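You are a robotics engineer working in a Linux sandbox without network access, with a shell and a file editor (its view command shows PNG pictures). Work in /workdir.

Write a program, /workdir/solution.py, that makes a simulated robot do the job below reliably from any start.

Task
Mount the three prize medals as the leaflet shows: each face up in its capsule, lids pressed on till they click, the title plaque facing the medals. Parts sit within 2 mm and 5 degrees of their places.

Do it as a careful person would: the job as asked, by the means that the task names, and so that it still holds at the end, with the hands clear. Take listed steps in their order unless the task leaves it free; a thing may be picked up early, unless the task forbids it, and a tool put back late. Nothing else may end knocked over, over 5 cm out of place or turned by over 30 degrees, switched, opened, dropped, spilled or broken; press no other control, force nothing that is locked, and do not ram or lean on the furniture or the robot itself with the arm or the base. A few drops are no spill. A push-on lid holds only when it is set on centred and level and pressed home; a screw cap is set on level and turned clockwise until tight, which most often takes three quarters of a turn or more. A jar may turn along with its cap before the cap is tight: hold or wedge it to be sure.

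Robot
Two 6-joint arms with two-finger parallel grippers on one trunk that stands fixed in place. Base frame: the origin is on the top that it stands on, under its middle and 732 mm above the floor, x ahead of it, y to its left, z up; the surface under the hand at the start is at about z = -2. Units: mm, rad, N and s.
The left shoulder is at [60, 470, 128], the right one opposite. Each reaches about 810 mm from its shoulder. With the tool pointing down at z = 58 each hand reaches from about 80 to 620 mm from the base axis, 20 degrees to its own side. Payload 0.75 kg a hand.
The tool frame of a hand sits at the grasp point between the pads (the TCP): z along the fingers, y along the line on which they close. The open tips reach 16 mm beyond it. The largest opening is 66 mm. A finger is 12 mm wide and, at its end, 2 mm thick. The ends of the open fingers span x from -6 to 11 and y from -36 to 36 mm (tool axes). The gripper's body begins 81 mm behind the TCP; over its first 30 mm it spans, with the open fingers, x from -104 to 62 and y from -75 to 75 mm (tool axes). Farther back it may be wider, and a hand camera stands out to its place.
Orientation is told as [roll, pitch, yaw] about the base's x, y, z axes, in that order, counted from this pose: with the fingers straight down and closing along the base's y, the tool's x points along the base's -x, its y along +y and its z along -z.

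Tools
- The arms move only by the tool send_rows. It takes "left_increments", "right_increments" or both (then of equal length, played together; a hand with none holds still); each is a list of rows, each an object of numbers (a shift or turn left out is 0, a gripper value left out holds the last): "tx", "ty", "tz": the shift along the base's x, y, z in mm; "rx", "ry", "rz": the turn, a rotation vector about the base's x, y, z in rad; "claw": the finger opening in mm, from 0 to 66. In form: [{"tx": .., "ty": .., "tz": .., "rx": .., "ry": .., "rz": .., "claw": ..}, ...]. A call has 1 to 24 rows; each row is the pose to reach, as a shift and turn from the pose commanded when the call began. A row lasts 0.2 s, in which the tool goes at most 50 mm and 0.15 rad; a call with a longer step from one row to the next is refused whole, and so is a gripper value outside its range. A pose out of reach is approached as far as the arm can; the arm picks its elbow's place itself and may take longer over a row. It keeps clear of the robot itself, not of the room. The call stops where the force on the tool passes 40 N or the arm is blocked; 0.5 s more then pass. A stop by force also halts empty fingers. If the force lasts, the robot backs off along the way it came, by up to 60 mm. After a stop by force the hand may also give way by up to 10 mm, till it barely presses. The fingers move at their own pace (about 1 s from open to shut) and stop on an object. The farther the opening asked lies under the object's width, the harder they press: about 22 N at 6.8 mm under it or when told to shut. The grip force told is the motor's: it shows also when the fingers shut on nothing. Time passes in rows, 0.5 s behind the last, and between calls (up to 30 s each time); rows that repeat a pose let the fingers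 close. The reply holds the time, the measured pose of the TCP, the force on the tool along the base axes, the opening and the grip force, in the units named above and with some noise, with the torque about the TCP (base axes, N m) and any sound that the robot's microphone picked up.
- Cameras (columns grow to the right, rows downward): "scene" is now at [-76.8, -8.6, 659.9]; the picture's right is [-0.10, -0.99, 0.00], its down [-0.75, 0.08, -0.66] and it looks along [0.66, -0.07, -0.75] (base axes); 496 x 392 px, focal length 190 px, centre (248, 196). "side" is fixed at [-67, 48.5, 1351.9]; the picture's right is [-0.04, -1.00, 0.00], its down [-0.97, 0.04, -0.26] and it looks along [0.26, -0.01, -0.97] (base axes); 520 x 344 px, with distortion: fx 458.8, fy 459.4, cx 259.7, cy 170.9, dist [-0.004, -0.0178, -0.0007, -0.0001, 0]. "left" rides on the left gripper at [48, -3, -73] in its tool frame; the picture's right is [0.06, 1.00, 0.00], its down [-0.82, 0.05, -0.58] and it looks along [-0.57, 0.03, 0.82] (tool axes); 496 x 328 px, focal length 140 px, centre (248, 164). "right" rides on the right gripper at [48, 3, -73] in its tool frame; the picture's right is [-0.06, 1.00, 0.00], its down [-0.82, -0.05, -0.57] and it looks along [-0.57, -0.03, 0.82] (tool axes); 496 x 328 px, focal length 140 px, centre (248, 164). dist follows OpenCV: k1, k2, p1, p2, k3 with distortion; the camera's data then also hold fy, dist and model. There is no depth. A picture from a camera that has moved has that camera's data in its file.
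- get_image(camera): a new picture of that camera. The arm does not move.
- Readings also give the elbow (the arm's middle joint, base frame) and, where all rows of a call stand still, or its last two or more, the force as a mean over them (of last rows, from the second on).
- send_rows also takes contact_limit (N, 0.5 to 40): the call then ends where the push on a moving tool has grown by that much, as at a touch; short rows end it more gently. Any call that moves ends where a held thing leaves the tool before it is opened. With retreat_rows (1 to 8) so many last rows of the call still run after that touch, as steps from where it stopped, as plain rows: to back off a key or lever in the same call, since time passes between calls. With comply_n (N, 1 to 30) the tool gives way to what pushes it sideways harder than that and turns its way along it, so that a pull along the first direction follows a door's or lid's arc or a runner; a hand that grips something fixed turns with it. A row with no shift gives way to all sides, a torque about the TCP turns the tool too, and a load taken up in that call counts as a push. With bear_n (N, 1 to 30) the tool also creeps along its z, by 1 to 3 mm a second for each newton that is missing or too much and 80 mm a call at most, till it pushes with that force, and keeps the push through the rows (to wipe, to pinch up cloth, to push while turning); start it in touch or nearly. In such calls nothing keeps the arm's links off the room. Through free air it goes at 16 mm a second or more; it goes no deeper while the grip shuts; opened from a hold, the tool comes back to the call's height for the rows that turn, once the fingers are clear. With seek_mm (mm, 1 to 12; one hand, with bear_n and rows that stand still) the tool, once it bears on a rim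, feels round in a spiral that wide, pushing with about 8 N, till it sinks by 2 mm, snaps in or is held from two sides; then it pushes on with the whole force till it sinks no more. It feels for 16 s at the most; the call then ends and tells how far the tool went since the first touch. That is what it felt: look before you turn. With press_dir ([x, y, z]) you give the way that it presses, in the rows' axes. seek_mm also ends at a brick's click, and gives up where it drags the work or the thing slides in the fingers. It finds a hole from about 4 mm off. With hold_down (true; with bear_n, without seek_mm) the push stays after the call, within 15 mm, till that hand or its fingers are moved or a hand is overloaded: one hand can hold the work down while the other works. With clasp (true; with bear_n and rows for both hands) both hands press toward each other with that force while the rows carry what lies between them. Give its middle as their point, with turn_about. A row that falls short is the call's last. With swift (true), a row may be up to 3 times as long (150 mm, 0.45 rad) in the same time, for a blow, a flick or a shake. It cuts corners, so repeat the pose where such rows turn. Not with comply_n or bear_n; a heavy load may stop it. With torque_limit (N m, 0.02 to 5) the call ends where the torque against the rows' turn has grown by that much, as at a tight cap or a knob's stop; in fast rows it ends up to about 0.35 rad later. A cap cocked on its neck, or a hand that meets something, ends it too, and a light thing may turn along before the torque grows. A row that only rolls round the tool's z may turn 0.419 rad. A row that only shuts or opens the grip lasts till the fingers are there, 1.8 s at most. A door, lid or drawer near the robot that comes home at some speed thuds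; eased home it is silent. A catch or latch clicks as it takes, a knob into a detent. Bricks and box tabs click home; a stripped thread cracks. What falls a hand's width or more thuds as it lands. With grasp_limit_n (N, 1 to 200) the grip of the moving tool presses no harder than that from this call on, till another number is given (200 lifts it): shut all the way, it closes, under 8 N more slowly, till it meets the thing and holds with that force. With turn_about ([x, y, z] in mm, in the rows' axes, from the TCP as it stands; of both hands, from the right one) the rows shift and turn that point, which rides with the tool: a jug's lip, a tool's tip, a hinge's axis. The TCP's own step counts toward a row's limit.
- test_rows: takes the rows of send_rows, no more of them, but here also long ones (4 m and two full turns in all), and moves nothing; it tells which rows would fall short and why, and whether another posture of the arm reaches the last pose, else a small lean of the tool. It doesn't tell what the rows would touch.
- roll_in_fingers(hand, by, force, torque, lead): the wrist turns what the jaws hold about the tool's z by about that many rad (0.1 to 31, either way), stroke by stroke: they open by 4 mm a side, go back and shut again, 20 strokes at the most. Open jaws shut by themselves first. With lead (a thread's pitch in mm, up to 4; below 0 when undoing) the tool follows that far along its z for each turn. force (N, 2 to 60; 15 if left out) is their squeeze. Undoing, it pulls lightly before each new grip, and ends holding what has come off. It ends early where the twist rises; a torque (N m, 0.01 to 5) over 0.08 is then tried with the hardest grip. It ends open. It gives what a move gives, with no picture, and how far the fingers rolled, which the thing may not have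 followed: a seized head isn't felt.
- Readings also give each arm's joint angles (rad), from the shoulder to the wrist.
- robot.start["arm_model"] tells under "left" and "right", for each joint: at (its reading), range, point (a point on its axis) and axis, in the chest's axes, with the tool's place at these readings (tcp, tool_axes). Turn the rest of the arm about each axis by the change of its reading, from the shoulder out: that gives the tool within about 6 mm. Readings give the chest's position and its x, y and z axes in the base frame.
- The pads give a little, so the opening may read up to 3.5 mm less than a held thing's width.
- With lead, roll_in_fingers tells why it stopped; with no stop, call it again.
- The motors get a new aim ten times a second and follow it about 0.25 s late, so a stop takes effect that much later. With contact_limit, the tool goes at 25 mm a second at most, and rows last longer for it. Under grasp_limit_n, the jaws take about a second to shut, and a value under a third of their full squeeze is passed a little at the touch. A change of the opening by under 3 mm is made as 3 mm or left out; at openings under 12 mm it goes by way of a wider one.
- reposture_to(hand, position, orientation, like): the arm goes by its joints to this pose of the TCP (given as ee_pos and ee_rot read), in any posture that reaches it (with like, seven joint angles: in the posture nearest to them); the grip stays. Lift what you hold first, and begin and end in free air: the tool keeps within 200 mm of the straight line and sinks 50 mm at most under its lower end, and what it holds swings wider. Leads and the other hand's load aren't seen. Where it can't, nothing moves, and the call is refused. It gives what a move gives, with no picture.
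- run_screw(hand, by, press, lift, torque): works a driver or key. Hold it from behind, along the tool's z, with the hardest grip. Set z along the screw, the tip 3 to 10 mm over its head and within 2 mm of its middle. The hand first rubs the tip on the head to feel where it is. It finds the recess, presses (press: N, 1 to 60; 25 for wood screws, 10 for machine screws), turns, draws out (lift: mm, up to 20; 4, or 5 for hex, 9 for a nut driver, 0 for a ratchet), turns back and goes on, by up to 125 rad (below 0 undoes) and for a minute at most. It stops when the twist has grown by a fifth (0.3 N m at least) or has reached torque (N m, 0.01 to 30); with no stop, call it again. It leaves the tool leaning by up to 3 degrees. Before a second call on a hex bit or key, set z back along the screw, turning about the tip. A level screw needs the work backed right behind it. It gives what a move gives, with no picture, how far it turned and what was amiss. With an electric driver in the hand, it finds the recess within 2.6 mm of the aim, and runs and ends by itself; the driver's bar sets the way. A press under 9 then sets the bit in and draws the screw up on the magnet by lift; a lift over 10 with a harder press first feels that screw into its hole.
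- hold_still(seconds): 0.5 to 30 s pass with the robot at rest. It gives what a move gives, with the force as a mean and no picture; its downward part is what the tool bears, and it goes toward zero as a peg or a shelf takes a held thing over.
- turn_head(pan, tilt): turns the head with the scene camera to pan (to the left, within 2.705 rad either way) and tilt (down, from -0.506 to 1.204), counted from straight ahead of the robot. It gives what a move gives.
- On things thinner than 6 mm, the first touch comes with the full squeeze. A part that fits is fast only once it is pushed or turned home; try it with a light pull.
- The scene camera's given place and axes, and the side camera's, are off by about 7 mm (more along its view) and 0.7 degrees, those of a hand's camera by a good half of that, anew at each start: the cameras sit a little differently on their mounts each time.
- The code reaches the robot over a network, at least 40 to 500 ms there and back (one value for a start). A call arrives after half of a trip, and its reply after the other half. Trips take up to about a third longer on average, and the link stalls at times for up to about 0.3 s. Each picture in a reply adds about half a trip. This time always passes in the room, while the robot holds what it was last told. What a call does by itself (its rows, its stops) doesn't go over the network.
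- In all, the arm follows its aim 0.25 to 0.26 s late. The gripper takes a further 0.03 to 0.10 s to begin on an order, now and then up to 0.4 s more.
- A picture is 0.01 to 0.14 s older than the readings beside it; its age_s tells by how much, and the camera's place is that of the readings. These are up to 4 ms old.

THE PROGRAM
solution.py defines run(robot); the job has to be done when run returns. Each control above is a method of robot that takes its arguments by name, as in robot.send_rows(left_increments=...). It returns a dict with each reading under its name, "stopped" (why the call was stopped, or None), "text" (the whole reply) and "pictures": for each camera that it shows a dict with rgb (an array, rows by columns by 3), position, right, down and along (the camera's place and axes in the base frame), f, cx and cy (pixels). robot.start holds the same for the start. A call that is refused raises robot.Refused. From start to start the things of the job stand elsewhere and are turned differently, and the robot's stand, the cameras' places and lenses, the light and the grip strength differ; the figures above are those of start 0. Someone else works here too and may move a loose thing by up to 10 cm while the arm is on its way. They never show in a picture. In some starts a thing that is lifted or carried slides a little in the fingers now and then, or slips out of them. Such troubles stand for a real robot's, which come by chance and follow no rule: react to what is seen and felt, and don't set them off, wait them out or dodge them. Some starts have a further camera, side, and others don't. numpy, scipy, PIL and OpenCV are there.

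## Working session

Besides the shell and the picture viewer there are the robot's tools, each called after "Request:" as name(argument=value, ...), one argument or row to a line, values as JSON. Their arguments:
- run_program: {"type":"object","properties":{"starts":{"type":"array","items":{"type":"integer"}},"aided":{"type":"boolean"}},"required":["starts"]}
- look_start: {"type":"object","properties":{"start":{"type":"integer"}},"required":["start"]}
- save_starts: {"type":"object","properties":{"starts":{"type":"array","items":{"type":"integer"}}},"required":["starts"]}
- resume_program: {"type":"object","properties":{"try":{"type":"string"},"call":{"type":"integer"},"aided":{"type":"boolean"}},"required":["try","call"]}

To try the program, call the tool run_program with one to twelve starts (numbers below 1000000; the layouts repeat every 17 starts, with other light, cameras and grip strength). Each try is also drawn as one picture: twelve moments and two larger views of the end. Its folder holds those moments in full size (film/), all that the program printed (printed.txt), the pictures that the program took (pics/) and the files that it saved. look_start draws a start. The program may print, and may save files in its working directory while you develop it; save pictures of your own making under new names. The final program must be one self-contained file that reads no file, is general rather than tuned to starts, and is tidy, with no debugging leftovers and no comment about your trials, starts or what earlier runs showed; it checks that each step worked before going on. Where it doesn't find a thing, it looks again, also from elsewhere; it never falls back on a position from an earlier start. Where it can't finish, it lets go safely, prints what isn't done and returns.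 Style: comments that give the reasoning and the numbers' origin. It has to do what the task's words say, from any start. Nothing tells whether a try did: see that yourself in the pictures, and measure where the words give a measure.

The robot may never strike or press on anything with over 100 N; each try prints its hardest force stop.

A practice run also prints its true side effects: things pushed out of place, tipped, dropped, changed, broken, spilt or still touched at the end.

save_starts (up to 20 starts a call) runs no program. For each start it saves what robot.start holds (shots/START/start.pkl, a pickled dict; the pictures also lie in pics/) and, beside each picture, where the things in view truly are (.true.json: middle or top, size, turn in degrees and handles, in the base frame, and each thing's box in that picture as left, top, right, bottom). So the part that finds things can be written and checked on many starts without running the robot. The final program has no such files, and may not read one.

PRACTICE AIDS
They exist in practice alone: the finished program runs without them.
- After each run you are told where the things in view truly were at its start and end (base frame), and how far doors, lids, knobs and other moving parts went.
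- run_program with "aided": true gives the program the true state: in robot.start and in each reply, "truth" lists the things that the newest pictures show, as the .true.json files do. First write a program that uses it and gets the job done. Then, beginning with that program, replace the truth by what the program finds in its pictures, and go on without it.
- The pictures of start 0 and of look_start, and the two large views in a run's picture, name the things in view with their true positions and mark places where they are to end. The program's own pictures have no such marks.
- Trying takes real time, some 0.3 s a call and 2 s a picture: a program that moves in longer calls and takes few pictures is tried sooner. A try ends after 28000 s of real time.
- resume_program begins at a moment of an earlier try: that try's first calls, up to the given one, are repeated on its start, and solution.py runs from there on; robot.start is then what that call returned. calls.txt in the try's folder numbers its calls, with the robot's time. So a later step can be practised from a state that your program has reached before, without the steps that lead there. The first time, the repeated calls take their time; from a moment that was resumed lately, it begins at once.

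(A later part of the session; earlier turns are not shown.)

```bash
cd /workdir && cat p2_vision.py | cut -c1-220
```

```text
# Weights on log R, G, B that rise across an edge toward the named side. Differences
# of logarithms do not depend on exposure or colour cast.
BLUE, GREEN, YELLOW, GOLD = (-0.5, -0.5, 1.0), (-1.0, 1.0, 0.0), (0.1, 1.0, -1.0), (1.0, 0.0, -0.7)
LIGHT, DIM, DARK, RED = (0.3, 0.2, 0.5), (-0.3, -0.2, -0.5), (-0.3, -0.4, -0.3), (0.9, -0.6, 0.0)


class View:
    """A picture, and its camera's pose in the frame in which things are sought."""

    def __init__(self, picture):
        self.rgb = picture["rgb"].astype(np.float32)
        self.f = picture["f"]
        self.centre = np.array([picture["cx"], picture["cy"]]) - 0.5
        axes = np.array([picture["right"], picture["down"], picture["along"]]).T
        self.camera = pose(turn(turn_vector(axes)), picture["position"])
        self.clear = np.zeros(self.rgb.shape[:2], np.uint8)
        self.clear[3:-3, 3:-3] = 1

    def pixels(self, points):
        """Pixels of points that are given in the camera's frame."""
        return self.centre + self.f * points[..., :2] / np.maximum(points[..., 2:], 1.0)

    def project(self, points):
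        return self.pixels(apply(inv(self.camera), points))

    def sample(self, pixels, image=None, order=1):
        image = self.rgb if image is None else image
        grid = pixels.reshape(len(pixels), -1, 2).astype(np.float32)
        values = cv2.remap(image, grid, None, order, borderMode=cv2.BORDER_REPLICATE)
        return values.reshape(pixels.shape[:-1] + image.shape[2:])

    def sees(self, pixels):
        return self.sample(np.clip(pixels, -9, 9999), self.clear, cv2.INTER_NEAREST) > 0

    def hide(self, pixels, margin=3):
        """Mark the convex hull of these pixels as covered."""
        hull = cv2.convexHull(np.clip(pixels, -3000, 3000).round().astype(np.int32))
        cv2.fillConvexPoly(self.clear, hull, 0)
        cv2.polylines(self.clear, [hull], True, 0, 2 * margin)

    def find_edges(self, pixels, normals, signals, reach):
        """Offset along each normal of the best rising edge within reach, and its strength."""
        steps = np.arange(-reach - 3, reach + 3.01, 0.25)
        colours = self.sample(pixels[:, None] + normals[:, None] * steps[:, None], order=cv2.INTER_CUBIC)
        slope = gaussian_filter1d(colours, 2.5, axis=1, order=1) * 4
        rise = (slope / (gaussian_filter1d(np.maximum(colours, 0), 6, axis=1) + 10) * signals[:, None]).sum(2)
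        peaks = np.zeros_like(rise)
        peaks[:, 1:-1] = (rise[:, 1:-1] > rise[:, :-2]) & (rise[:, 1:-1] >= rise[:, 2:])
        score = rise * peaks * np.maximum(1 - 0.6 * (steps / reach) ** 2, 0) * (abs(steps) <= reach)
        best, rows = np.clip(score.argmax(1), 8, len(steps) - 9), np.arange(len(pixels))
        # The log signal picks the edge but leans to its darker side. The centre of the
        # plain colour slope within two pixels does not.
        window = best[:, None] + np.arange(-8, 9)
        change = np.maximum((slope[rows[:, None], window] * slope[rows, best][:, None]).sum(2), 0)
        change = np.maximum(change - 0.4 * change.max(1, keepdims=True), 0) + 1e-9
        return (steps[window] * change).sum(1) / change.sum(1), np.maximum(score[rows, best], 0)


# An outline is an array with a row for each point: position, tangent and the signal
# that is higher on the tangent's left, as seen from the camera.
def line(a, b, signal, count):
    a, b = np.array(a, float), np.array(b, float)
    along = (np.arange(count)[:, None] + 0.5) / count
    return np.hstack([a + (b - a) * along, np.tile(np.r_[unit(b - a), signal], (count, 1))])


def ring(count):
    angles = np.arange(count) * 2 * np.pi / count
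    return np.c_[np.cos(angles), np.sin(angles), np.zeros(count)]


def rectangle(x0, x1, y0, y1, near_z, far_z, eye, signal, counts):
    """A block's outline: at near_z where its side faces the eye, else at far_z."""
    corners = np.array([(x0, y0, 0), (x1, y0, 0), (x1, y1, 0), (x0, y1, 0)], float)
    rows = np.vstack([line(a, b, signal, count)
                      for a, b, count in zip(corners, np.roll(corners, -1, 0), counts * 2)])
    rows[:, 2] = np.where(((eye - rows[:, :3]) * np.cross(rows[:, 3:6], UP)).sum(1) > 0, near_z, far_z)
    return rows


def circle(centre, radius, near_z, far_z, eye, signal, count=48):
    """A cylinder's outline: at near_z where its outside faces the eye, else at far_z."""
    out = ring(count)
    points = np.r_[centre, 0] + radius * out
    points[:, 2] = np.where(((eye - points) * out).sum(1) > 0, near_z, far_z)
    return np.hstack([points, np.cross(UP, out), np.tile(signal, (count, 1))])


class Fit:
    """Gauss-Newton fit of outlines to the edges in pictures.

    Each term is (view, outline, place): outline(eye) gives the rows as seen from the
    eye, place(x) their pose in the camera's frame for the parameters x. prior is the
    covariance of x about zero, and reaches are the shrinking search widths in pixels.
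    """

    SIGMA = 0.5  # px; neighbouring points share their errors, so over twice the scatter
    WEAKEST = 0.025  # an edge's least rise in log intensity per pixel

    def __init__(self, terms, prior, reaches, start=0.0):
        self.x, self.covariance = np.zeros(len(prior)) + start, prior
        information = inv(prior)
        for reach in reaches:
            rows = [self.linearise(*term, reach) for term in terms]
            jacobian, offset, strength = (np.concatenate(column) for column in zip(*rows))
            found, step = strength > self.WEAKEST, np.zeros(len(self.x))
            for width in np.array([1, 0.5, 0.25, 0.25]) * max(reach, 2.4):
                weight = found / (1 + ((offset - jacobian @ step) / width) ** 2) ** 2
                weighted = jacobian.T * weight / max(self.SIGMA, reach / 5) ** 2
                self.covariance = inv(information + weighted @ jacobian)
                step = self.covariance @ (weighted @ offset - information @ self.x)
            self.x = self.x + step
        good = found & (abs(offset - jacobian @ step) < 0.8)
        self.good = np.split(good, np.cumsum([len(row[1]) for row in rows])[:-1])
        self.hits, self.share = int(good.sum()), good.sum() / max(len(good), 12)
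        self.strength = float((np.minimum(strength, 0.2) * good).sum() / max(len(good), 12))

    def linearise(self, view, outline, place, reach):
        placed = place(self.x)
        rows = outline(inv(placed)[:3, 3])
        points = apply(placed, rows[:, :3])
        visible = view.sees(view.pixels(points)) & (points[:, 2] > 15)
        if not visible.any():
            return np.zeros((0, len(self.x))), np.zeros(0), np.zeros(0)
        rows = rows[visible]
        pixels = view.pixels(points[visible])
        tangents = unit(view.pixels(apply(placed, rows[:, :3] + 0.1 * rows[:, 3:6])) - pixels)
        normals = np.c_[tangents[:, 1], -tangents[:, 0]]
        jacobian = [((view.pixels(apply(place(self.x + d), rows[:, :3])) - pixels) * normals).sum(1)
                    for d in np.eye(len(self.x)) * 1e-5]
        return (np.array(jacobian).T * 1e5, *view.find_edges(pixels, normals, rows[:, 6:], reach))


# Sizes in mm, in the stand's frame: its origin lies on the board under the stand's
# middle, x points to the slot, y to the left. They were measured from close pictures.
BOARD, STAND = (-79.0, 168.5, -309.0, 309.0), (-50.0, 50.0, -118.0, 118.0)
FELT, SLOT_FRAME = (-46.3, 27.3, -114.5, 114.5), (32.0, 45.6, -48.8, 48.8)
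TABLE_Z, PEG_Z, FLOOR_Z, FELT_Z, SLOT_Z = -14.0, 9.0, 16.0, 21.3, 26.0
SOCKETS = {"small": (-10.4, 76.0), "large": (-10.4, 0.0), "medium": (-10.4, -78.0)}
SOCKET_RADII = {"small": 19.6, "large": 26.6, "medium": 23.1}
SLOT, PEGS, PEG_RADIUS = (38.8, 0.0), ((110.0, -90.0, 0), (110.0, 0.0, 0), (110.0, 95.0, 0)), 7.5
FOAM = 11.7  # from a cup's underside to the foam that its medal lies on


def inside(box, points):
    return (points[..., 0] > box[0]) & (points[..., 0] < box[1]) & (points[..., 1] > box[2]) & (points[..., 1] < box[3])


def ground(points):
    """The height of table, board or stand under the points."""
    return np.select([inside(box, points) for box in (SLOT_FRAME, FELT, STAND, BOARD)],
                     [SLOT_Z, FELT_Z, FLOOR_Z, 0.0], TABLE_Z)


def stand_outline(eye):
    sockets = [circle(SOCKETS[size], SOCKET_RADII[size], FELT_Z, FLOOR_Z, eye, -np.array(BLUE), 36)
               for size in SOCKETS]
    return np.vstack([rectangle(*FELT, FLOOR_Z, FELT_Z, eye, BLUE, (16, 38))] + sockets)


def crisp_outline(eye):
    """The stand's outline without the felt's sides where they face the eye: shadow and slot blur their foot."""
    rows = stand_outline(eye)
    facing = ((eye - rows[:, :3]) * np.cross(rows[:, 3:6], UP)).sum(1)
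    limit = np.where(rows[:, 0] == FELT[1], 0.0, 0.2 * (eye[2] - FELT_Z))
    return rows[(facing < limit) | (rows[:, 8] < 0)]


def board_outline(eye):
    return rectangle(*BOARD, 0, 0, eye, GREEN, (16, 40))


def finger_outline(width):
    """Outer edge, end and inner edge of both fingers in the tool's frame."""
    edges = [((13.5, 12.65, -10), (8.42, 2.74, 14), 14), ((7.5, 0, 15.5), (-1, 0, 15.5), 7),
             ((-1.98, 0.04, 14), (-10.88, 2.57, -10), 14)]
    rows = []
    for a, b, count in edges:
        a, b = np.add(a, (0, width / 2, 0)), np.add(b, (0, width / 2, 0))
        rows += [line(a, b, DARK, count), line(b * (1, -1, 1), a * (1, -1, 1), DARK, count)]
    return np.vstack(rows)


def find_stand(view):
    """The stand's pose in the base frame from the scene camera, and the share of edges found."""
    def place(x):
        return pose(turn((0, 0, x[3])), x[:3] + (300, 0, 10))

    terms = [(view, outline, lambda x: inv(view.camera) @ place(x)) for outline in (stand_outline, board_outline)]
    fits = [Fit(terms, np.diag([300, 300, 8, 0.3]) ** 2, (10, 6, 4, 2), (x, y, 0, 0))
            for x in range(-120, 121, 40) for y in range(-200, 201, 50)]
    best = max(fits, key=lambda fit: fit.hits)
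    return place(best.x), best.share


class Part:
    """Something to be mounted. Its pose is that of the middle of its underside."""

    def __init__(self, kind, size, radius, height):
        self.kind, self.size, self.name = kind, size, f"{size} {kind}"
        self.radius, self.height = radius, height
        self.pose, self.fell, self.seated, self.missed_at = None, False, False, []

    def fit(self, views, guess, sigma, reaches, yaw=0.0, pivot=(0, 0, 0)):
        """Fit the outline near a guessed pose; sigma is in the part's axes, turned by yaw and set at pivot."""
        terms = [(view, self.outline, lambda x, seen=inv(view.camera) @ guess: seen @ nudge(x)) for view in views]
        spread = np.kron(np.eye(2), turn(yaw * UP)) * sigma
        spread[:3, 3:] = np.cross(pivot, spread[3:, 3:].T).T
        fit = Fit(terms, spread @ spread.T, reaches)
        fit.pose = guess @ nudge(fit.x)
        return fit

    def match(self, views, poses):
        """A quick score for each of many poses: how much the outline stands out from its sides."""
        total, weights = np.zeros(len(poses)), np.full(len(poses), 0.15)
        for view in views:
            distance = norm(poses[:, :3, 3] - view.camera[:3, 3], axis=1)
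            image = np.log(view.rgb + 10) @ np.float32(self.signal)
            for chunk in np.array_split(np.arange(len(poses)), len(poses) // 4000 + 1):
                chunk = chunk[view.sees(view.project(poses[chunk, :3, 3])) & (distance[chunk] < 420)]
                if not len(chunk):
                    continue
                seen = (inv(view.camera) @ poses[chunk]).astype(np.float32)
                eyes = -np.einsum("nij,ni->nj", seen[:, :3, :3], seen[:, :3, 3])
                on, off = self.probes(eyes)
                pixels = [view.pixels(points @ seen[:, :3, :3].transpose(0, 2, 1) + seen[:, None, :3, 3])
                          for points in on + off]
                values = [view.sample(p, image) for p in pixels]
                contrast = np.min(values[:len(on)], 0) - np.max(values[len(on):], 0)
                weight = view.sees(pixels[-1]) * (250 / distance[chunk, None]) ** 2 / contrast.shape[1]
                total[chunk] += (np.clip(contrast, -0.1, 0.2) * weight).sum(1)
                weights[chunk] += weight.sum(1)
        return total / weights


class Disc(Part):
    """A cup, a medal, a lid, or the closed capsule that they make."""

    RADII = {"small": 19.0, "medium": 22.5, "large": 26.0}
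    # What each kind adds to that radius, and its height.
    SHAPES = {"cup": (0.0, 17.0), "lid": (3.0, 9.0), "medal": (-3.0, 5.0), "capsule": (3.0, 19.5)}
    # The edges that show: distance inside the radius, height on the near and on the
    # far side, and what lies inside. Cups and lids are clear but for a light band.
    EDGES = {"cup": [(2.55, 15.9, 11.2, DIM), (0.2, 11.2, 16.8, LIGHT)],
             "lid": [(2.8, 5.5, 0.5, DIM), (-0.1, 0.7, 5.3, LIGHT)],
             "medal": [(-0.1, 3.5, 3.4, RED)],
             "capsule": [(5.5, 13.5, 14.2, DIM), (0.15, 10.5, 16.7, LIGHT)]}
    LOOSE = (1.5, 0.09, 0.09, 0.001)  # sigma of height, lean and turn at rest; a circle does not show its turn

    def __init__(self, kind, size):
        super().__init__(kind, size, self.RADII[size] + self.SHAPES[kind][0], self.SHAPES[kind][1])
        self.edges, self.signal = self.EDGES[kind], self.EDGES[kind][-1][3]
        self.width = 2 * self.radius

    def outline(self, eye):
        return np.vstack([circle((0, 0), self.radius - inset, near, far, eye, signal)
                          for inset, near, far, signal in self.edges])

    def hull(self, placed):
        return apply(placed, np.vstack([ring(16) * self.radius + UP * z for z in (0, self.height)]))

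    def distance(self, points):
        """How far points in the part's frame lie beside it."""
        return norm(points[..., :2], axis=-1) - self.radius

    def in_fingers(self, view, placed, yaw, pivot):
        """The pose of the held part, or None. It can slide along the pads, and pivot between them when touched."""
        if unit(apply(inv(placed), view.camera[:3, 3]))[2] < 0.4:  # seen nearly edge on, its rings merge
            return None
        firm, loose = (1.5, 0.3, 0.7, 0.004, 0.008, 0.004), (4, 0.3, 2.5, 0.006, 0.15, 0.004)
        fits = [self.fit([view], placed, sigma, reaches, yaw, pivot)
                for sigma, reaches in ((firm, (3, 2, 2)), (loose, (4, 3, 2, 2)), (loose, (10, 6, 3, 2, 2)))]
        fit = max(fits, key=lambda fit: fit.share + 0.08 * (fit is fits[0]))
        return fit.pose if fit.share > 0.5 else None

    def probes(self, eyes):
        """Points on the light band or the medal's face, and points beside it."""
        out = ring(24).astype(np.float32)
        facing = (eyes @ out.T > self.radius)[..., None]
        edges = [out * (self.radius - inset) + np.where(facing, near, far) * UP for inset, near, far, _ in self.edges]
        if len(edges) == 1:
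            return [edges[0] - 2.5 * out, edges[0] - 9 * out], [edges[0] + 2.5 * out]
        return [(edges[0] + edges[1]) / 2], [edges[0] - 3 * out, edges[1] + 3 * out]

    def resting(self, places, support):
        """How the part would lie at each place: flat, or leaning on the edge or peg that it overlaps."""
        heights = support(places[:, None] + ring(48) * self.radius)
        high, low = heights.max(1), heights.min(1)
        borne = heights >= high[:, None] - 6
        overhang, uphill, slope = self.radius * np.cos(np.pi * borne.mean(1)), borne @ ring(48), 0.0
        for peg in PEGS:
            beyond = norm(peg - places, axis=1) - PEG_RADIUS
            near = beyond < self.radius - 2
            overhang[near], uphill[near], high[near] = beyond[near], peg - places[near], PEG_Z
        for _ in range(4):
            slope = np.where(overhang > 0, np.arctan2(high - low, overhang + self.radius * np.cos(slope)), 0)
        poses = np.tile(np.eye(4), (len(places), 1, 1))
        poses[:, :3, :3] = Rotation.from_rotvec(np.cross(unit(uphill), UP) * slope[:, None]).as_matrix()
        poses[:, :3, 3] = places + UP * np.where(slope > 0, low + self.radius * np.sin(slope), high)[:, None]
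        if self.kind == "medal":  # an empty socket looks like a medal
            return poses[np.min([norm(places[:, :2] - socket, axis=1) for socket in SOCKETS.values()], 0) > 14]
        return poses if self.kind == "lid" else np.vstack([poses, [level((*SOCKETS[self.size], FLOOR_Z))]])


class Plaque(Part):
    """The title plaque, upright. Its text faces along its -x."""

    HALF = np.array([2.0, 44.4, 16.0])
    EDGE_ON = 18.0  # mm from its plane, within which a camera makes out only its top face
    END = 43.7  # where the top face seems to end, its edges being rounded
    LOOSE = (0.3, 0.004, 0.01, 0.03)  # it stands on something level

    def __init__(self):
        super().__init__("plaque", "title", self.HALF[1], 2 * self.HALF[2])
        self.signal, self.width = YELLOW, 2 * self.HALF[0]

    def outline(self, eye):
        """The edges between a face that the eye sees and one that it does not."""
        if abs(eye[0]) < self.EDGE_ON:
            return np.vstack([line(self.HALF * (s, -s, 2), self.HALF * (s, s, 2), GOLD, 16) for s in (1, -1)])
        middle, rows = self.HALF[2] * UP, []
        for a, b in itertools.combinations(self.hull(np.eye(4)) - middle, 2):
            faces = np.flatnonzero(a == b)
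            if len(faces) == 2 and ((eye - middle)[faces] / a[faces] > 1).sum() == 1:
                a, b = (a, b) if np.cross(a, b) @ (eye - middle) > 0 else (b, a)
                a, b = a + 0.8 * unit(b - a), b - 0.8 * unit(b - a)  # the corners are rounded
                rows.append(line(a + middle, b + middle, YELLOW, int(norm(b - a) / 5) + 6))
        return np.vstack(rows)

    def ends(self, view, placed):
        """Where the gold ends on the line along the top face, by the step between the 5 mm on either side."""
        along = np.arange(-80, 80.1, 0.25)
        pixels = view.project(apply(placed, along[:, None] * (0, 1, 0) + self.height * UP))
        step = np.convolve(np.log(view.sample(pixels) + 10) @ GOLD, np.repeat((1, 0, -1), (20, 1, 20)) / 20, "same")
        step *= abs(abs(along) - self.END) < 25
        ends = [(-side * step * (side * along > 0)).argmax() for side in (-1, 1)]
        return along[ends] if abs(step[ends]).min() > 0.15 else None

    def fit(self, views, guess, sigma, reaches):
        """Seen edge on, its sides give its place across and its turn, and its ends its place along."""
        fit = super().fit(views, guess, sigma, reaches)
        if len(views) == 1 and abs(apply(inv(fit.pose), views[0].camera[:3, 3])[0]) < self.EDGE_ON:
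            ends = self.ends(views[0], fit.pose)
            if ends is not None and abs(ends[1] - ends[0] - 2 * self.END) < 7:
                fit.pose = fit.pose @ pose(position=(0, ends.mean(), 0))
            else:
                fit.share = 0
        return fit

    def in_fingers(self, view, placed, yaw, pivot):
        """Slide and pivot the held plaque till its ends lie on the rays along which they are seen."""
        true = np.array([-self.END, self.END])
        for _ in range(3):
            ends, eye = self.ends(view, placed), apply(inv(placed), view.camera[:3, 3])
            if ends is None:
                return None
            lever = pivot[2] - self.height - true * (eye[1] - ends) / (eye[2] - self.height)
            slide, angle = np.linalg.solve(np.c_[(1, 1), lever], ends - true)
            placed = placed @ pose(turn((angle, 0, 0)), pivot + (0, slide, 0)) @ pose(position=-pivot)
        return placed

    def hull(self, placed):
        return apply(placed, np.array(list(itertools.product((-1, 1), (-1, 1), (0, 2)))) * self.HALF)

    def distance(self, points):
        return norm(np.maximum(abs(points[..., :2]) - self.HALF[:2], 0), axis=-1)

    def probes(self, eyes):
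        """Points on the top face, and points over it and beyond its ends."""
        on = [(0, y, 31) for y in np.linspace(-41, 41, 8)] + [(0, y, 31) for y in (-42, -40, 40, 42)]
        out = [(0, 0, 14)] * 8 + [(0, y, 0) for y in (-8, -8, 8, 8)]
        return [np.float32(on)], [np.float32(on) + np.float32(out)]

    def resting(self, places, support):
        """Upright on board or table, away from their edges, which have its colour."""
        heights = support(places[:, None] + ring(8) * 12)
        places = (places + heights[:, :1] * UP)[(np.ptp(heights, axis=1) == 0) & (heights[:, 0] <= 0)]
        poses = np.vstack([np.tile(pose(turn((0, 0, yaw))), (len(places), 1, 1)) for yaw in (-0.1, 0, 0.1)])
        poses[:, :3, 3] = np.tile(places, (3, 1))
        return poses


def fine_detail(image):
    return cv2.GaussianBlur(image, None, 0.8) - cv2.GaussianBlur(image, None, 3)


def engraving(size):
    """A medal's engraving at each whole degree of turn, 40 px to its radius, with its top (+x) up.

    As close pictures show it: dots 12 degrees apart at 0.78 of the radius but for a
    gap at the top, and a word at 0.47 of the radius over the middle and under it.
    """
    face = np.zeros((400, 400), np.float32)
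    for angle in np.radians(np.arange(30, 331, 12)):
        cv2.circle(face, (round(199.5 + 156 * np.sin(angle)), round(199.5 - 156 * np.cos(angle))), 9, 1, -1)
    rank, height = {"large": ("FIRST", 38), "medium": ("SECOND", 28), "small": ("THIRD", 34)}[size]
    for word, row, width, height in ((rank, 106, 154, height), ("FAIR", 295, 126, 38)):
        text = cv2.putText(np.zeros((80, 400), np.uint8), word, (5, 60), cv2.FONT_HERSHEY_TRIPLEX, 2, 255, 5)
        x, y, w, h = cv2.boundingRect(text)
        face[row - height // 2:row + height // 2, 200 - width // 2:200 + width // 2] = (
            cv2.resize(text[y:y + h, x:x + w], (width, height)) / 255)
    face = fine_detail(cv2.resize(face, (80, 80), interpolation=cv2.INTER_AREA))
    face *= np.hypot(*np.mgrid[-39.5:40, -39.5:40]) < 34
    faces = np.array([cv2.warpAffine(face, cv2.getRotationMatrix2D((39.5, 39.5), degrees, 1), (80, 80),
                                     flags=cv2.INTER_CUBIC).ravel() for degrees in range(360)])
    return unit(faces - faces.mean(0))  # what is the same at every turn tells nothing


def turn_scores(view, medal):
    """How well a dark engraving matches a level medal at each whole degree of turn, within 4 px of its place."""
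    grid = np.mgrid[43.5:-44:-1, 43.5:-44:-1, 0:1].reshape(3, 88, 88).transpose(1, 2, 0) * medal.radius / 40
    pixels = view.project(grid + medal.pose[:3, 3] + medal.height * UP)
    image = fine_detail(np.log(np.maximum(view.sample(pixels, order=cv2.INTER_CUBIC).sum(2), 0) + 30))
    image = np.tanh(image / (3 * image[24:64, 24:64].std() + 1e-3)) * view.sees(pixels) / 20  # tames the glints
    windows = np.lib.stride_tricks.sliding_window_view(image, (80, 80)).reshape(-1, 6400)
    return (-windows @ engraving(medal.size).T).max(0)
```

```bash
cd /workdir && cat mk.sh rec.py ed.py f.sh res.py cl.py sh.py; ls runs | tail -30
```

```text
cat p1_geom.py p2_vision.py p3_arm.py p4_job.py "$@" rec.py > solution.py


import pickle, traceback, time
NOTES = []
class Rec:
    def __init__(s, robot):
        s._r = robot; s.start = robot.start; s.Refused = robot.Refused; s.calls = []; s.truth = {}; s.tn = {}; s.S = None; s.job = None
        s._t(robot.start)
    def _t(s, r):
        for t in r.get('truth') or []: s.truth[t['name']] = t; s.tn[t['name']] = len(s.calls)
    def __getattr__(s, n):
        def f(**k):
            r = getattr(s._r, n)(**k); s.calls.append((n, k, {a: b for a, b in r.items() if a != 'pictures'})); s._t(r)
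            if r.get('heard') or r.get('stopped'): note('   !!', n, r.get('heard'), r.get('stopped'))
            if 'out of reach' in r.get('text', '') and n != 'test_rows': note('   !!', [l[:200] for l in r['text'].split('\n') if 'out of reach' in l])
            return r
        return f
REC = [None]
def note(*a):
    np.set_printoptions(precision=1, suppress=True, linewidth=250)
    with open('notes.txt', 'a') as f: print(len(REC[0].calls), *['%.2f' % x if isinstance(x, float) else x for x in a], file=f)
def keep(tag, view, *sets, **k):
    d = dict(view.__dict__, rgb=cv2.imencode('.png', view.rgb.astype(np.uint8))[1], clear=cv2.imencode('.png', view.clear)[1])
    R = REC[0]; J = R.job
    NOTES.append(dict(tag=tag, n=len(R.calls), view=d, sets=[view.project(s) for s in sets], truth=dict(R.truth), S=R.S,
                      poses={p.name: p.pose for p in J.parts}, held=[(a.part.name, a.held.copy(), a.grip_yaw) for a in J.arms if a.part], **k))
def rim(part, placed, view):
    return apply(placed, part.outline(apply(inv(placed), view.camera[:3, 3]))[:, :3])
def tname(p):
    return 'title plaque' if p.kind == 'plaque' else dict(small='bronze', medium='silver', large='gold')[p.size] + ' prize medal' if p.kind == 'medal' else f'{p.size} capsule {p.kind}'.replace('capsule capsule', 'capsule cup')
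def versus(job, part, placed=None):
    R = REC[0]; T = R.truth; placed = part.pose if placed is None else placed
    out = ['at', placed[:3, 3], 't%.1f' % (tilt(placed) * 57.3)]
    if R.S is None and all(k + ' prize medal' in T for k in ('gold', 'silver', 'bronze')):
        m = np.array([T[k + ' prize medal']['centre'] for k in ('gold', 'silver', 'bronze')]); d = m[1] - m[0]
        Q = turn([0, 0, (np.arctan2(d[1], d[0]) - np.pi / 2 + np.radians(T['gold prize medal']['yaw'] + 90)) / 2]); R.S = pose(Q, m.mean(0) - Q @ [110, 5 / 3, 11.4]); R.yaw0 = T['gold prize medal']['yaw']
    t = T.get(tname(part))
    if t and R.S is not None:
        out += ['TRUE' if R.tn[tname(part)] == len(R.calls) else 'old', apply(inv(R.S), t['centre']) - placed[:3, 2] * (8.5 if part.kind == 'capsule' else part.height / 2), 't%d' % t['tilt']] + (['y%d' % (t['yaw'] - R.yaw0)] if part.kind in ('medal', 'plaque') else [])
    return out
_run = run
def run(robot):
    REC[0] = R = Rec(robot); t0 = time.time()
    try: _run(R)
    except Exception: note(traceback.format_exc()); print(traceback.format_exc()[-600:])
    note('END real', time.time() - t0, 'cpu', time.process_time())
    pickle.dump(dict(start=robot.start, calls=R.calls), open('log.pkl', 'wb'))
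    for i in range(0, len(NOTES), 60): pickle.dump(NOTES[i:i + 60], open('views%02d.pkl' % (i // 60), 'wb'))
def sub(f,a,b,n=1):
    s=open(f).read(); assert s.count(a)==n,(f,a,s.count(a)); open(f,'w').write(s.replace(a,b))
def between(f,a,b,new):
    s=open(f).read(); i=s.index(a); j=s.index(b,i); open(f,'w').write(s[:i]+new+s[j:])
P1,P2,P3,P4='p1_geom.py','p2_vision.py','p3_arm.py','p4_job.py'
# ./f.sh 020_start5 from to [exclude]
awk -v a=$2 -v b=$3 '$1>=a && $1<=b' runs/$1/notes.txt | grep -vE "free fit|hover|face|!! send|${4:-zzz}" | sed -E "s/\[\(.*//; s/ +/ /g; s/\[ /[/g; s/miss.*//; s/Trouble\('//; s/the arm stopped: stopped in//" | cut -c1-135 | uniq; echo
# python3 res.py RUN : end state per start, from the logged truth (aided runs)
import sys,glob,pickle,numpy as np
for f in sorted(glob.glob('runs/%s_*/log.pkl'%sys.argv[1]),key=lambda f:int(f.split('start')[1].split('/')[0])):
    d=pickle.load(open(f,'rb')); T={}; T0={}
    for r in [d['start']]+[c[2] for c in d['calls']]:
        for t in r.get('truth') or []: T[t['name']]=t; T0.setdefault(t['name'],t)
    N=open(f[:-7]+'notes.txt').read().split('\n'); o=[f.split('/')[1][4:],'%dc'%len(d['calls'])]
    if T:
        y0=T0['title plaque']['yaw']; z0=T0['gold prize medal']['centre'][2]-11.4
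        for s,m in (('large','gold'),('small','bronze'),('medium','silver')):
            c,me,l=T[s+' capsule cup'],T[m+' prize medal'],T[s+' capsule lid']
            o.append('%s z%.0f/%.0f/%.0f t%d/%d/%d y%+d |'%(s[0],c['centre'][2]-z0-8.5,me['centre'][2]-z0-2.4,l['centre'][2]-z0-4.5,c['tilt'],me['tilt'],l['tilt'],(me['yaw']-y0+180)%360-180))
        p=T['title plaque']; o.append('P z%.0f t%d y%+d'%(p['centre'][2]-z0-16,p['tilt'],p['yaw']-y0))
    print(*o)
    for l in N:
        if 'TROUBLE' in l or 'HOPELESS' in l or 'Error' in l: print('      ',l.replace("Trouble('",'').replace('the arm stopped: stopped in ','')[:100])
# python3 cl.py RUN n0 n1 [thing]: raw calls
import pickle,sys,numpy as np
C=pickle.load(open('runs/%s/log.pkl'%sys.argv[1],'rb'))['calls']
for i in range(int(sys.argv[2]),int(sys.argv[3])):
    n,k,r=C[i]; s='left' if 'left_increments' in k or k.get('hand')=='left' else 'right'
    if n=='get_image': print(i+1,'img',*[(t['centre'],t['tilt']) for t in r.get('truth',[]) if t['name'] in sys.argv[4:]]); continue
    if n=='test_rows': continue
    R=k.get(s+'_increments',[{}]); print(i+1,n[:4],s[0],len(R),R[-1].get('claw'),k.get('grasp_limit_n'),'w',r[s+'_gripper_width'],r[s+'_finger_force'],r[s+'_ee_pos'],r[s+'_force'],(r['stopped'] or '')[:14])
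# python3 sh.py RUN tagfilter [n0 n1 [box [scale]]] : montage of kept views
exec(open('dev.py').read())
d=load(sys.argv[1]); ims=[]
N=[n for n in d['notes'] if sys.argv[2]=='.' or any(t in n['tag'] for t in sys.argv[2].split(','))]
if len(sys.argv)>3: N=[n for n in N if int(sys.argv[3])<=n['n']<=int(sys.argv[4])]
box=eval(sys.argv[5]) if len(sys.argv)>5 else (168,70,328,200); k=400/(box[2]-box[0])*(float(sys.argv[6]) if len(sys.argv)>6 else 1)
for n in N[:12]:
    im=draw(n['v'],n['sets'],box,k); cv2.putText(im,'%d %s'%(n['n'],n['tag']),(20,12),0,.4,(255,255,255)); ims.append(im)
mont(ims,'v/a.png',min(len(ims),max(1,int(1610/ims[0].shape[1]))),1)
020_start1
020_start15
020_start16
020_start3
020_start4
020_start5
021_start10
021_start11
021_start6
021_start7
021_start8
021_start9
022_start11
022_start12
022_start13
022_start14
022_start16
022_start6
023_start100
023_start101
023_start102
023_start103
023_start104
023_start105
023_start106
023_start107
023_start108
023_start109
023_start110
023_start111
```

```bash
cd /workdir && python3 res.py 023; grep -n "large lid" runs/023_start103/notes.txt | cut -c1-150
```

```text
start100 490c l z16/28/27 t0/0/0 y+0 | s z16/28/27 t0/0/0 y-1 | m z16/28/27 t0/0/0 y+0 | P z16 t0 y+0
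start101 507c l z16/28/27 t0/0/0 y+0 | s z16/28/27 t0/0/0 y+0 | m z16/28/27 t0/0/0 y-1 | P z16 t0 y+0
start102 417c l z16/28/27 t0/0/0 y+1 | s z16/28/27 t0/0/0 y+0 | m z16/28/27 t0/0/0 y-1 | P z16 t0 y+0
       27 TROUBLE large cup it is not where it was')
start103 547c l z16/28/28 t0/0/0 y+3 | s z16/28/27 t0/0/0 y-1 | m z16/28/27 t0/0/0 y+1 | P z16 t0 y+0
       298 TROUBLE large lid row 1 (right hand): the held thing left the tool; the commanded pose is now th
       350 HOPELESS large lid Hopeless('it is not to be found')
       480 TROUBLE title plaque row 5 (left hand): the held thing left the tool; the commanded pose is now 
start104 409c l z16/27/26 t0/0/0 y+0 | s z16/27/26 t0/0/0 y+2 | m z16/27/26 t0/0/0 y-1 | P z15 t0 y+0
start105 468c l z16/28/27 t0/0/0 y-1 | s z16/28/27 t0/0/0 y-1 | m z16/28/27 t0/0/0 y-1 | P z16 t0 y+0
       75 TROUBLE small cup it does not show between the fingers')
       83 TROUBLE small cup it does not show between the fingers')
start106 453c l z16/27/26 t0/0/0 y-1 | s z16/27/26 t0/0/0 y-1 | m z16/27/26 t0/0/0 y-1 | P z15 t0 y+0
       159 TROUBLE small medal row 12 (left hand): the held thing left the tool; the commanded pose is now 
start107 537c l z16/27/26 t0/0/0 y+0 | s z16/27/26 t0/0/0 y+3 | m z16/27/26 t0/0/0 y-2 | P z15 t0 y+1
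       37 TROUBLE large cup row 15 (left hand): the held thing left the tool; the commanded pose is now the
start108 431c l z16/28/27 t0/0/0 y+2 | s z16/28/27 t0/0/0 y+0 | m z16/28/27 t0/0/0 y-3 | P z16 t0 y+0
       55 TROUBLE small cup it is not where it was')
start109 422c l z16/28/27 t0/0/0 y+1 | s z16/28/27 t0/0/0 y+2 | m z16/28/27 t0/0/0 y-1 | P z16 t0 y+0
       36 TROUBLE large cup row 5 (left hand): the held thing left the tool; the commanded pose is now the 
start110 506c l z16/27/27 t0/0/0 y-1 | s z16/27/27 t0/0/0 y+0 | m z16/27/27 t0/0/0 y+0 | P z15 t0 y+1
start111 593c l z16/27/26 t0/0/0 y+0 | s z16/27/26 t0/0/0 y-1 | m z16/27/26 t0/0/0 y+1 | P z15 t0 y+0
       272 TROUBLE medium medal row 3 (right hand): the held thing left the tool; the commanded pose is now
13:24 found large lid 0.27 0.80 at [ -47.3 -319.2   -2.8] t19.3 TRUE [ -46.2 -319.    -2.8] t22
114:257 PLAN large lid 0.55 right yaw 63.21 lean -0.25 direct True
130:298 TROUBLE large lid Trouble('the arm stopped: stopped in row 1 (right hand): the held thing left the tool; the commanded pose is now the measure
132:350 HOPELESS large lid Hopeless('it is not to be found')
```

```bash
cd /workdir && ./f.sh 023_start103 257 350; python3 cl.py 023_start103 275 310 "large capsule lid"
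```

```text
257 PLAN large lid 0.55 right yaw 63.21 lean -0.25 direct True
260 measure 1.00 96 at [-46.4 -319.5 -3. ] t15.3 TRUE [-46.1 -319.3 -2.9] t22 
263 measure 0.95 91 at [-45.9 -318.8 -3.8] t17.8 TRUE [-46.1 -319.1 -2.9] t22 
265 pre [-0.4 -0.2 0.2] 0.97 err [-0.7 0.1 -0.1] 
267 grip 57.00 jump [-0.9 -0.1 -0.2]
269 held [1.3 0.5 18.9] d [0.5 0.1 -0.1] True at [-47.6 -318.6 23.3] t18.2 TRUE [-47.1 -319.1 23.1] t22 
272 held [1.4 0.5 18.5] d [0.1 -0.4 -0.1] True at [-10.9 -5.4 53.5] t5.0 TRUE [-10.7 -5.7 52.9] t8 
278 bite [-0.1 -1.1 -3.3] F [-0.1 -0.3 1.7]
279 slid [-0.5 -1.3 -3.7] of [1. 2.4 0. ] F [-2.4 -6.2 1.6]
281 sunk [-0.6 -0.6 -0.7] tips 29.40 F [-3.1 -6.2 7.7] at [-10.4 -1. 27. ] t3.9 TRUE [-9.8 -2.8 30.9] t9
290 touch 3.58 F [-0.1 -2.1 10.2] at [-9.9 -0.4 27.7] t0.0 TRUE [-9.9 -2. 29.9] t8
298 TROUBLE large lid  row 1 (right hand): the held thing left the tool; the commanded pose is now the measured one')
306 touch -5.17 F [-0.7 -3.6 3.2] at [-9.9 -0.4 27.7] t0.0 TRUE [-10. -1. 29.9] t6
350 HOPELESS large lid Hopeless('it is not to be found')

276 send r 10 None None w 57.0 10.4 [257.8, -58.8, 63.7] [0.9, 1.7, 2.6] 
277 img ([251.0, -66.0, 48.0], 8)
278 send r 4 None None w 57.0 10.2 [257.4, -59.8, 56.6] [-0.1, -0.3, 1.7] 
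279 send r 3 None None w 57.0 10.2 [257.1, -59.9, 56.1] [-2.4, -6.2, 1.6] 
280 send r 5 None None w 57.4 11.0 [257.4, -58.1, 51.4] [-3.1, -6.2, 7.7] 
281 img ([251.0, -67.0, 40.0], 9)
282 send r 2 None None w 57.0 10.6 [257.3, -58.1, 50.6] [0.3, 2.3, -1.2] 
283 send r 1 64.0 200 w 64.0 0.1 [257.3, -58.9, 51.0] [-0.1, -0.5, -2.3] 
284 send r 5 None None w 64.0 0.1 [257.8, -59.5, 64.0] [0.1, -1.1, -4.3] 
285 send r 4 66.0 None w 64.0 0.0 [257.4, -60.5, 92.7] [-0.6, -0.1, -3.8] 
286 send r 5 14.0 None w 13.6 0.0 [256.4, -58.6, 76.5] [3.7, 8.7, -0.5] 
287 send r 10 None None w 13.6 0.1 [256.0, -56.6, 67.0] [1.6, 1.7, 3.2] 
288 img ([251.0, -66.0, 40.0], 9)
289 send r 7 None None w 13.6 0.1 [255.4, -56.6, 62.5] [-0.1, -2.1, 10.2] 
290 img ([251.0, -66.0, 39.0], 8)
291 send r 5 None None w 13.6 0.1 [255.9, -58.4, 80.0] [-0.1, -0.5, -4.2] 
292 send r 21 66.0 None w 65.8 0.0 [256.8, -62.3, 74.0] [2.5, 7.5, -0.1] 
293 send r 10 None None w 65.8 0.1 [258.5, -62.2, 65.3] [1.4, 0.4, 2.7] 
294 img ([251.0, -66.0, 40.0], 8)
295 send r 5 None None w 65.8 0.2 [256.5, -65.1, 54.4] [-1.9, -3.5, -0.1] 
296 send r 2 None None w 65.8 0.1 [256.4, -65.3, 54.3] [1.1, 1.6, -0.7] 
297 send r 1 57.0 5 w 57.4 7.0 [256.9, -64.7, 54.4] [1.4, 0.7, 0.5] 
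298 send r 2 None None w 56.7 25.9 [257.2, -64.0, 54.7] [1.2, 2.2, -0.6] stopped in row
299 send r 4 None None w 56.7 25.0 [256.0, -68.5, 77.5] [-0.4, -0.6, -3.6] 
300 repo r 1 None None w 56.7 25.9 [256.1, -68.1, 77.9] [-0.1, 0.2, -1.3] 
301 repo l 1 None None w 66.1 0.0 [291.0, 430.6, 239.1] [0.5, -0.4, 0.0] 
302 send r 21 14.0 None w 57.4 6.8 [256.8, -59.1, 77.3] [-0.7, -1.9, -0.3] 
303 send r 10 None None w 57.4 6.9 [257.2, -56.4, 68.3] [0.6, 0.8, 1.6] 
304 img ([253.0, -62.0, 54.0], 8)
305 send r 7 None None w 57.4 6.9 [254.9, -59.3, 53.7] [-0.7, -3.6, 3.2] 
306 img ([251.0, -65.0, 39.0], 6)
307 send r 5 None None w 57.4 7.2 [255.1, -59.7, 71.3] [-0.7, 0.3, -4.3] 
308 send r 4 None None w 57.4 7.1 [255.9, -59.7, 92.6] [0.1, -1.4, -4.6] 
309 send r 3 66.0 None w 66.1 0.0 [256.0, -59.8, 101.2] [0.0, -1.2, -4.0] 
310 img ([251.0, -64.0, 37.0], 0)
```

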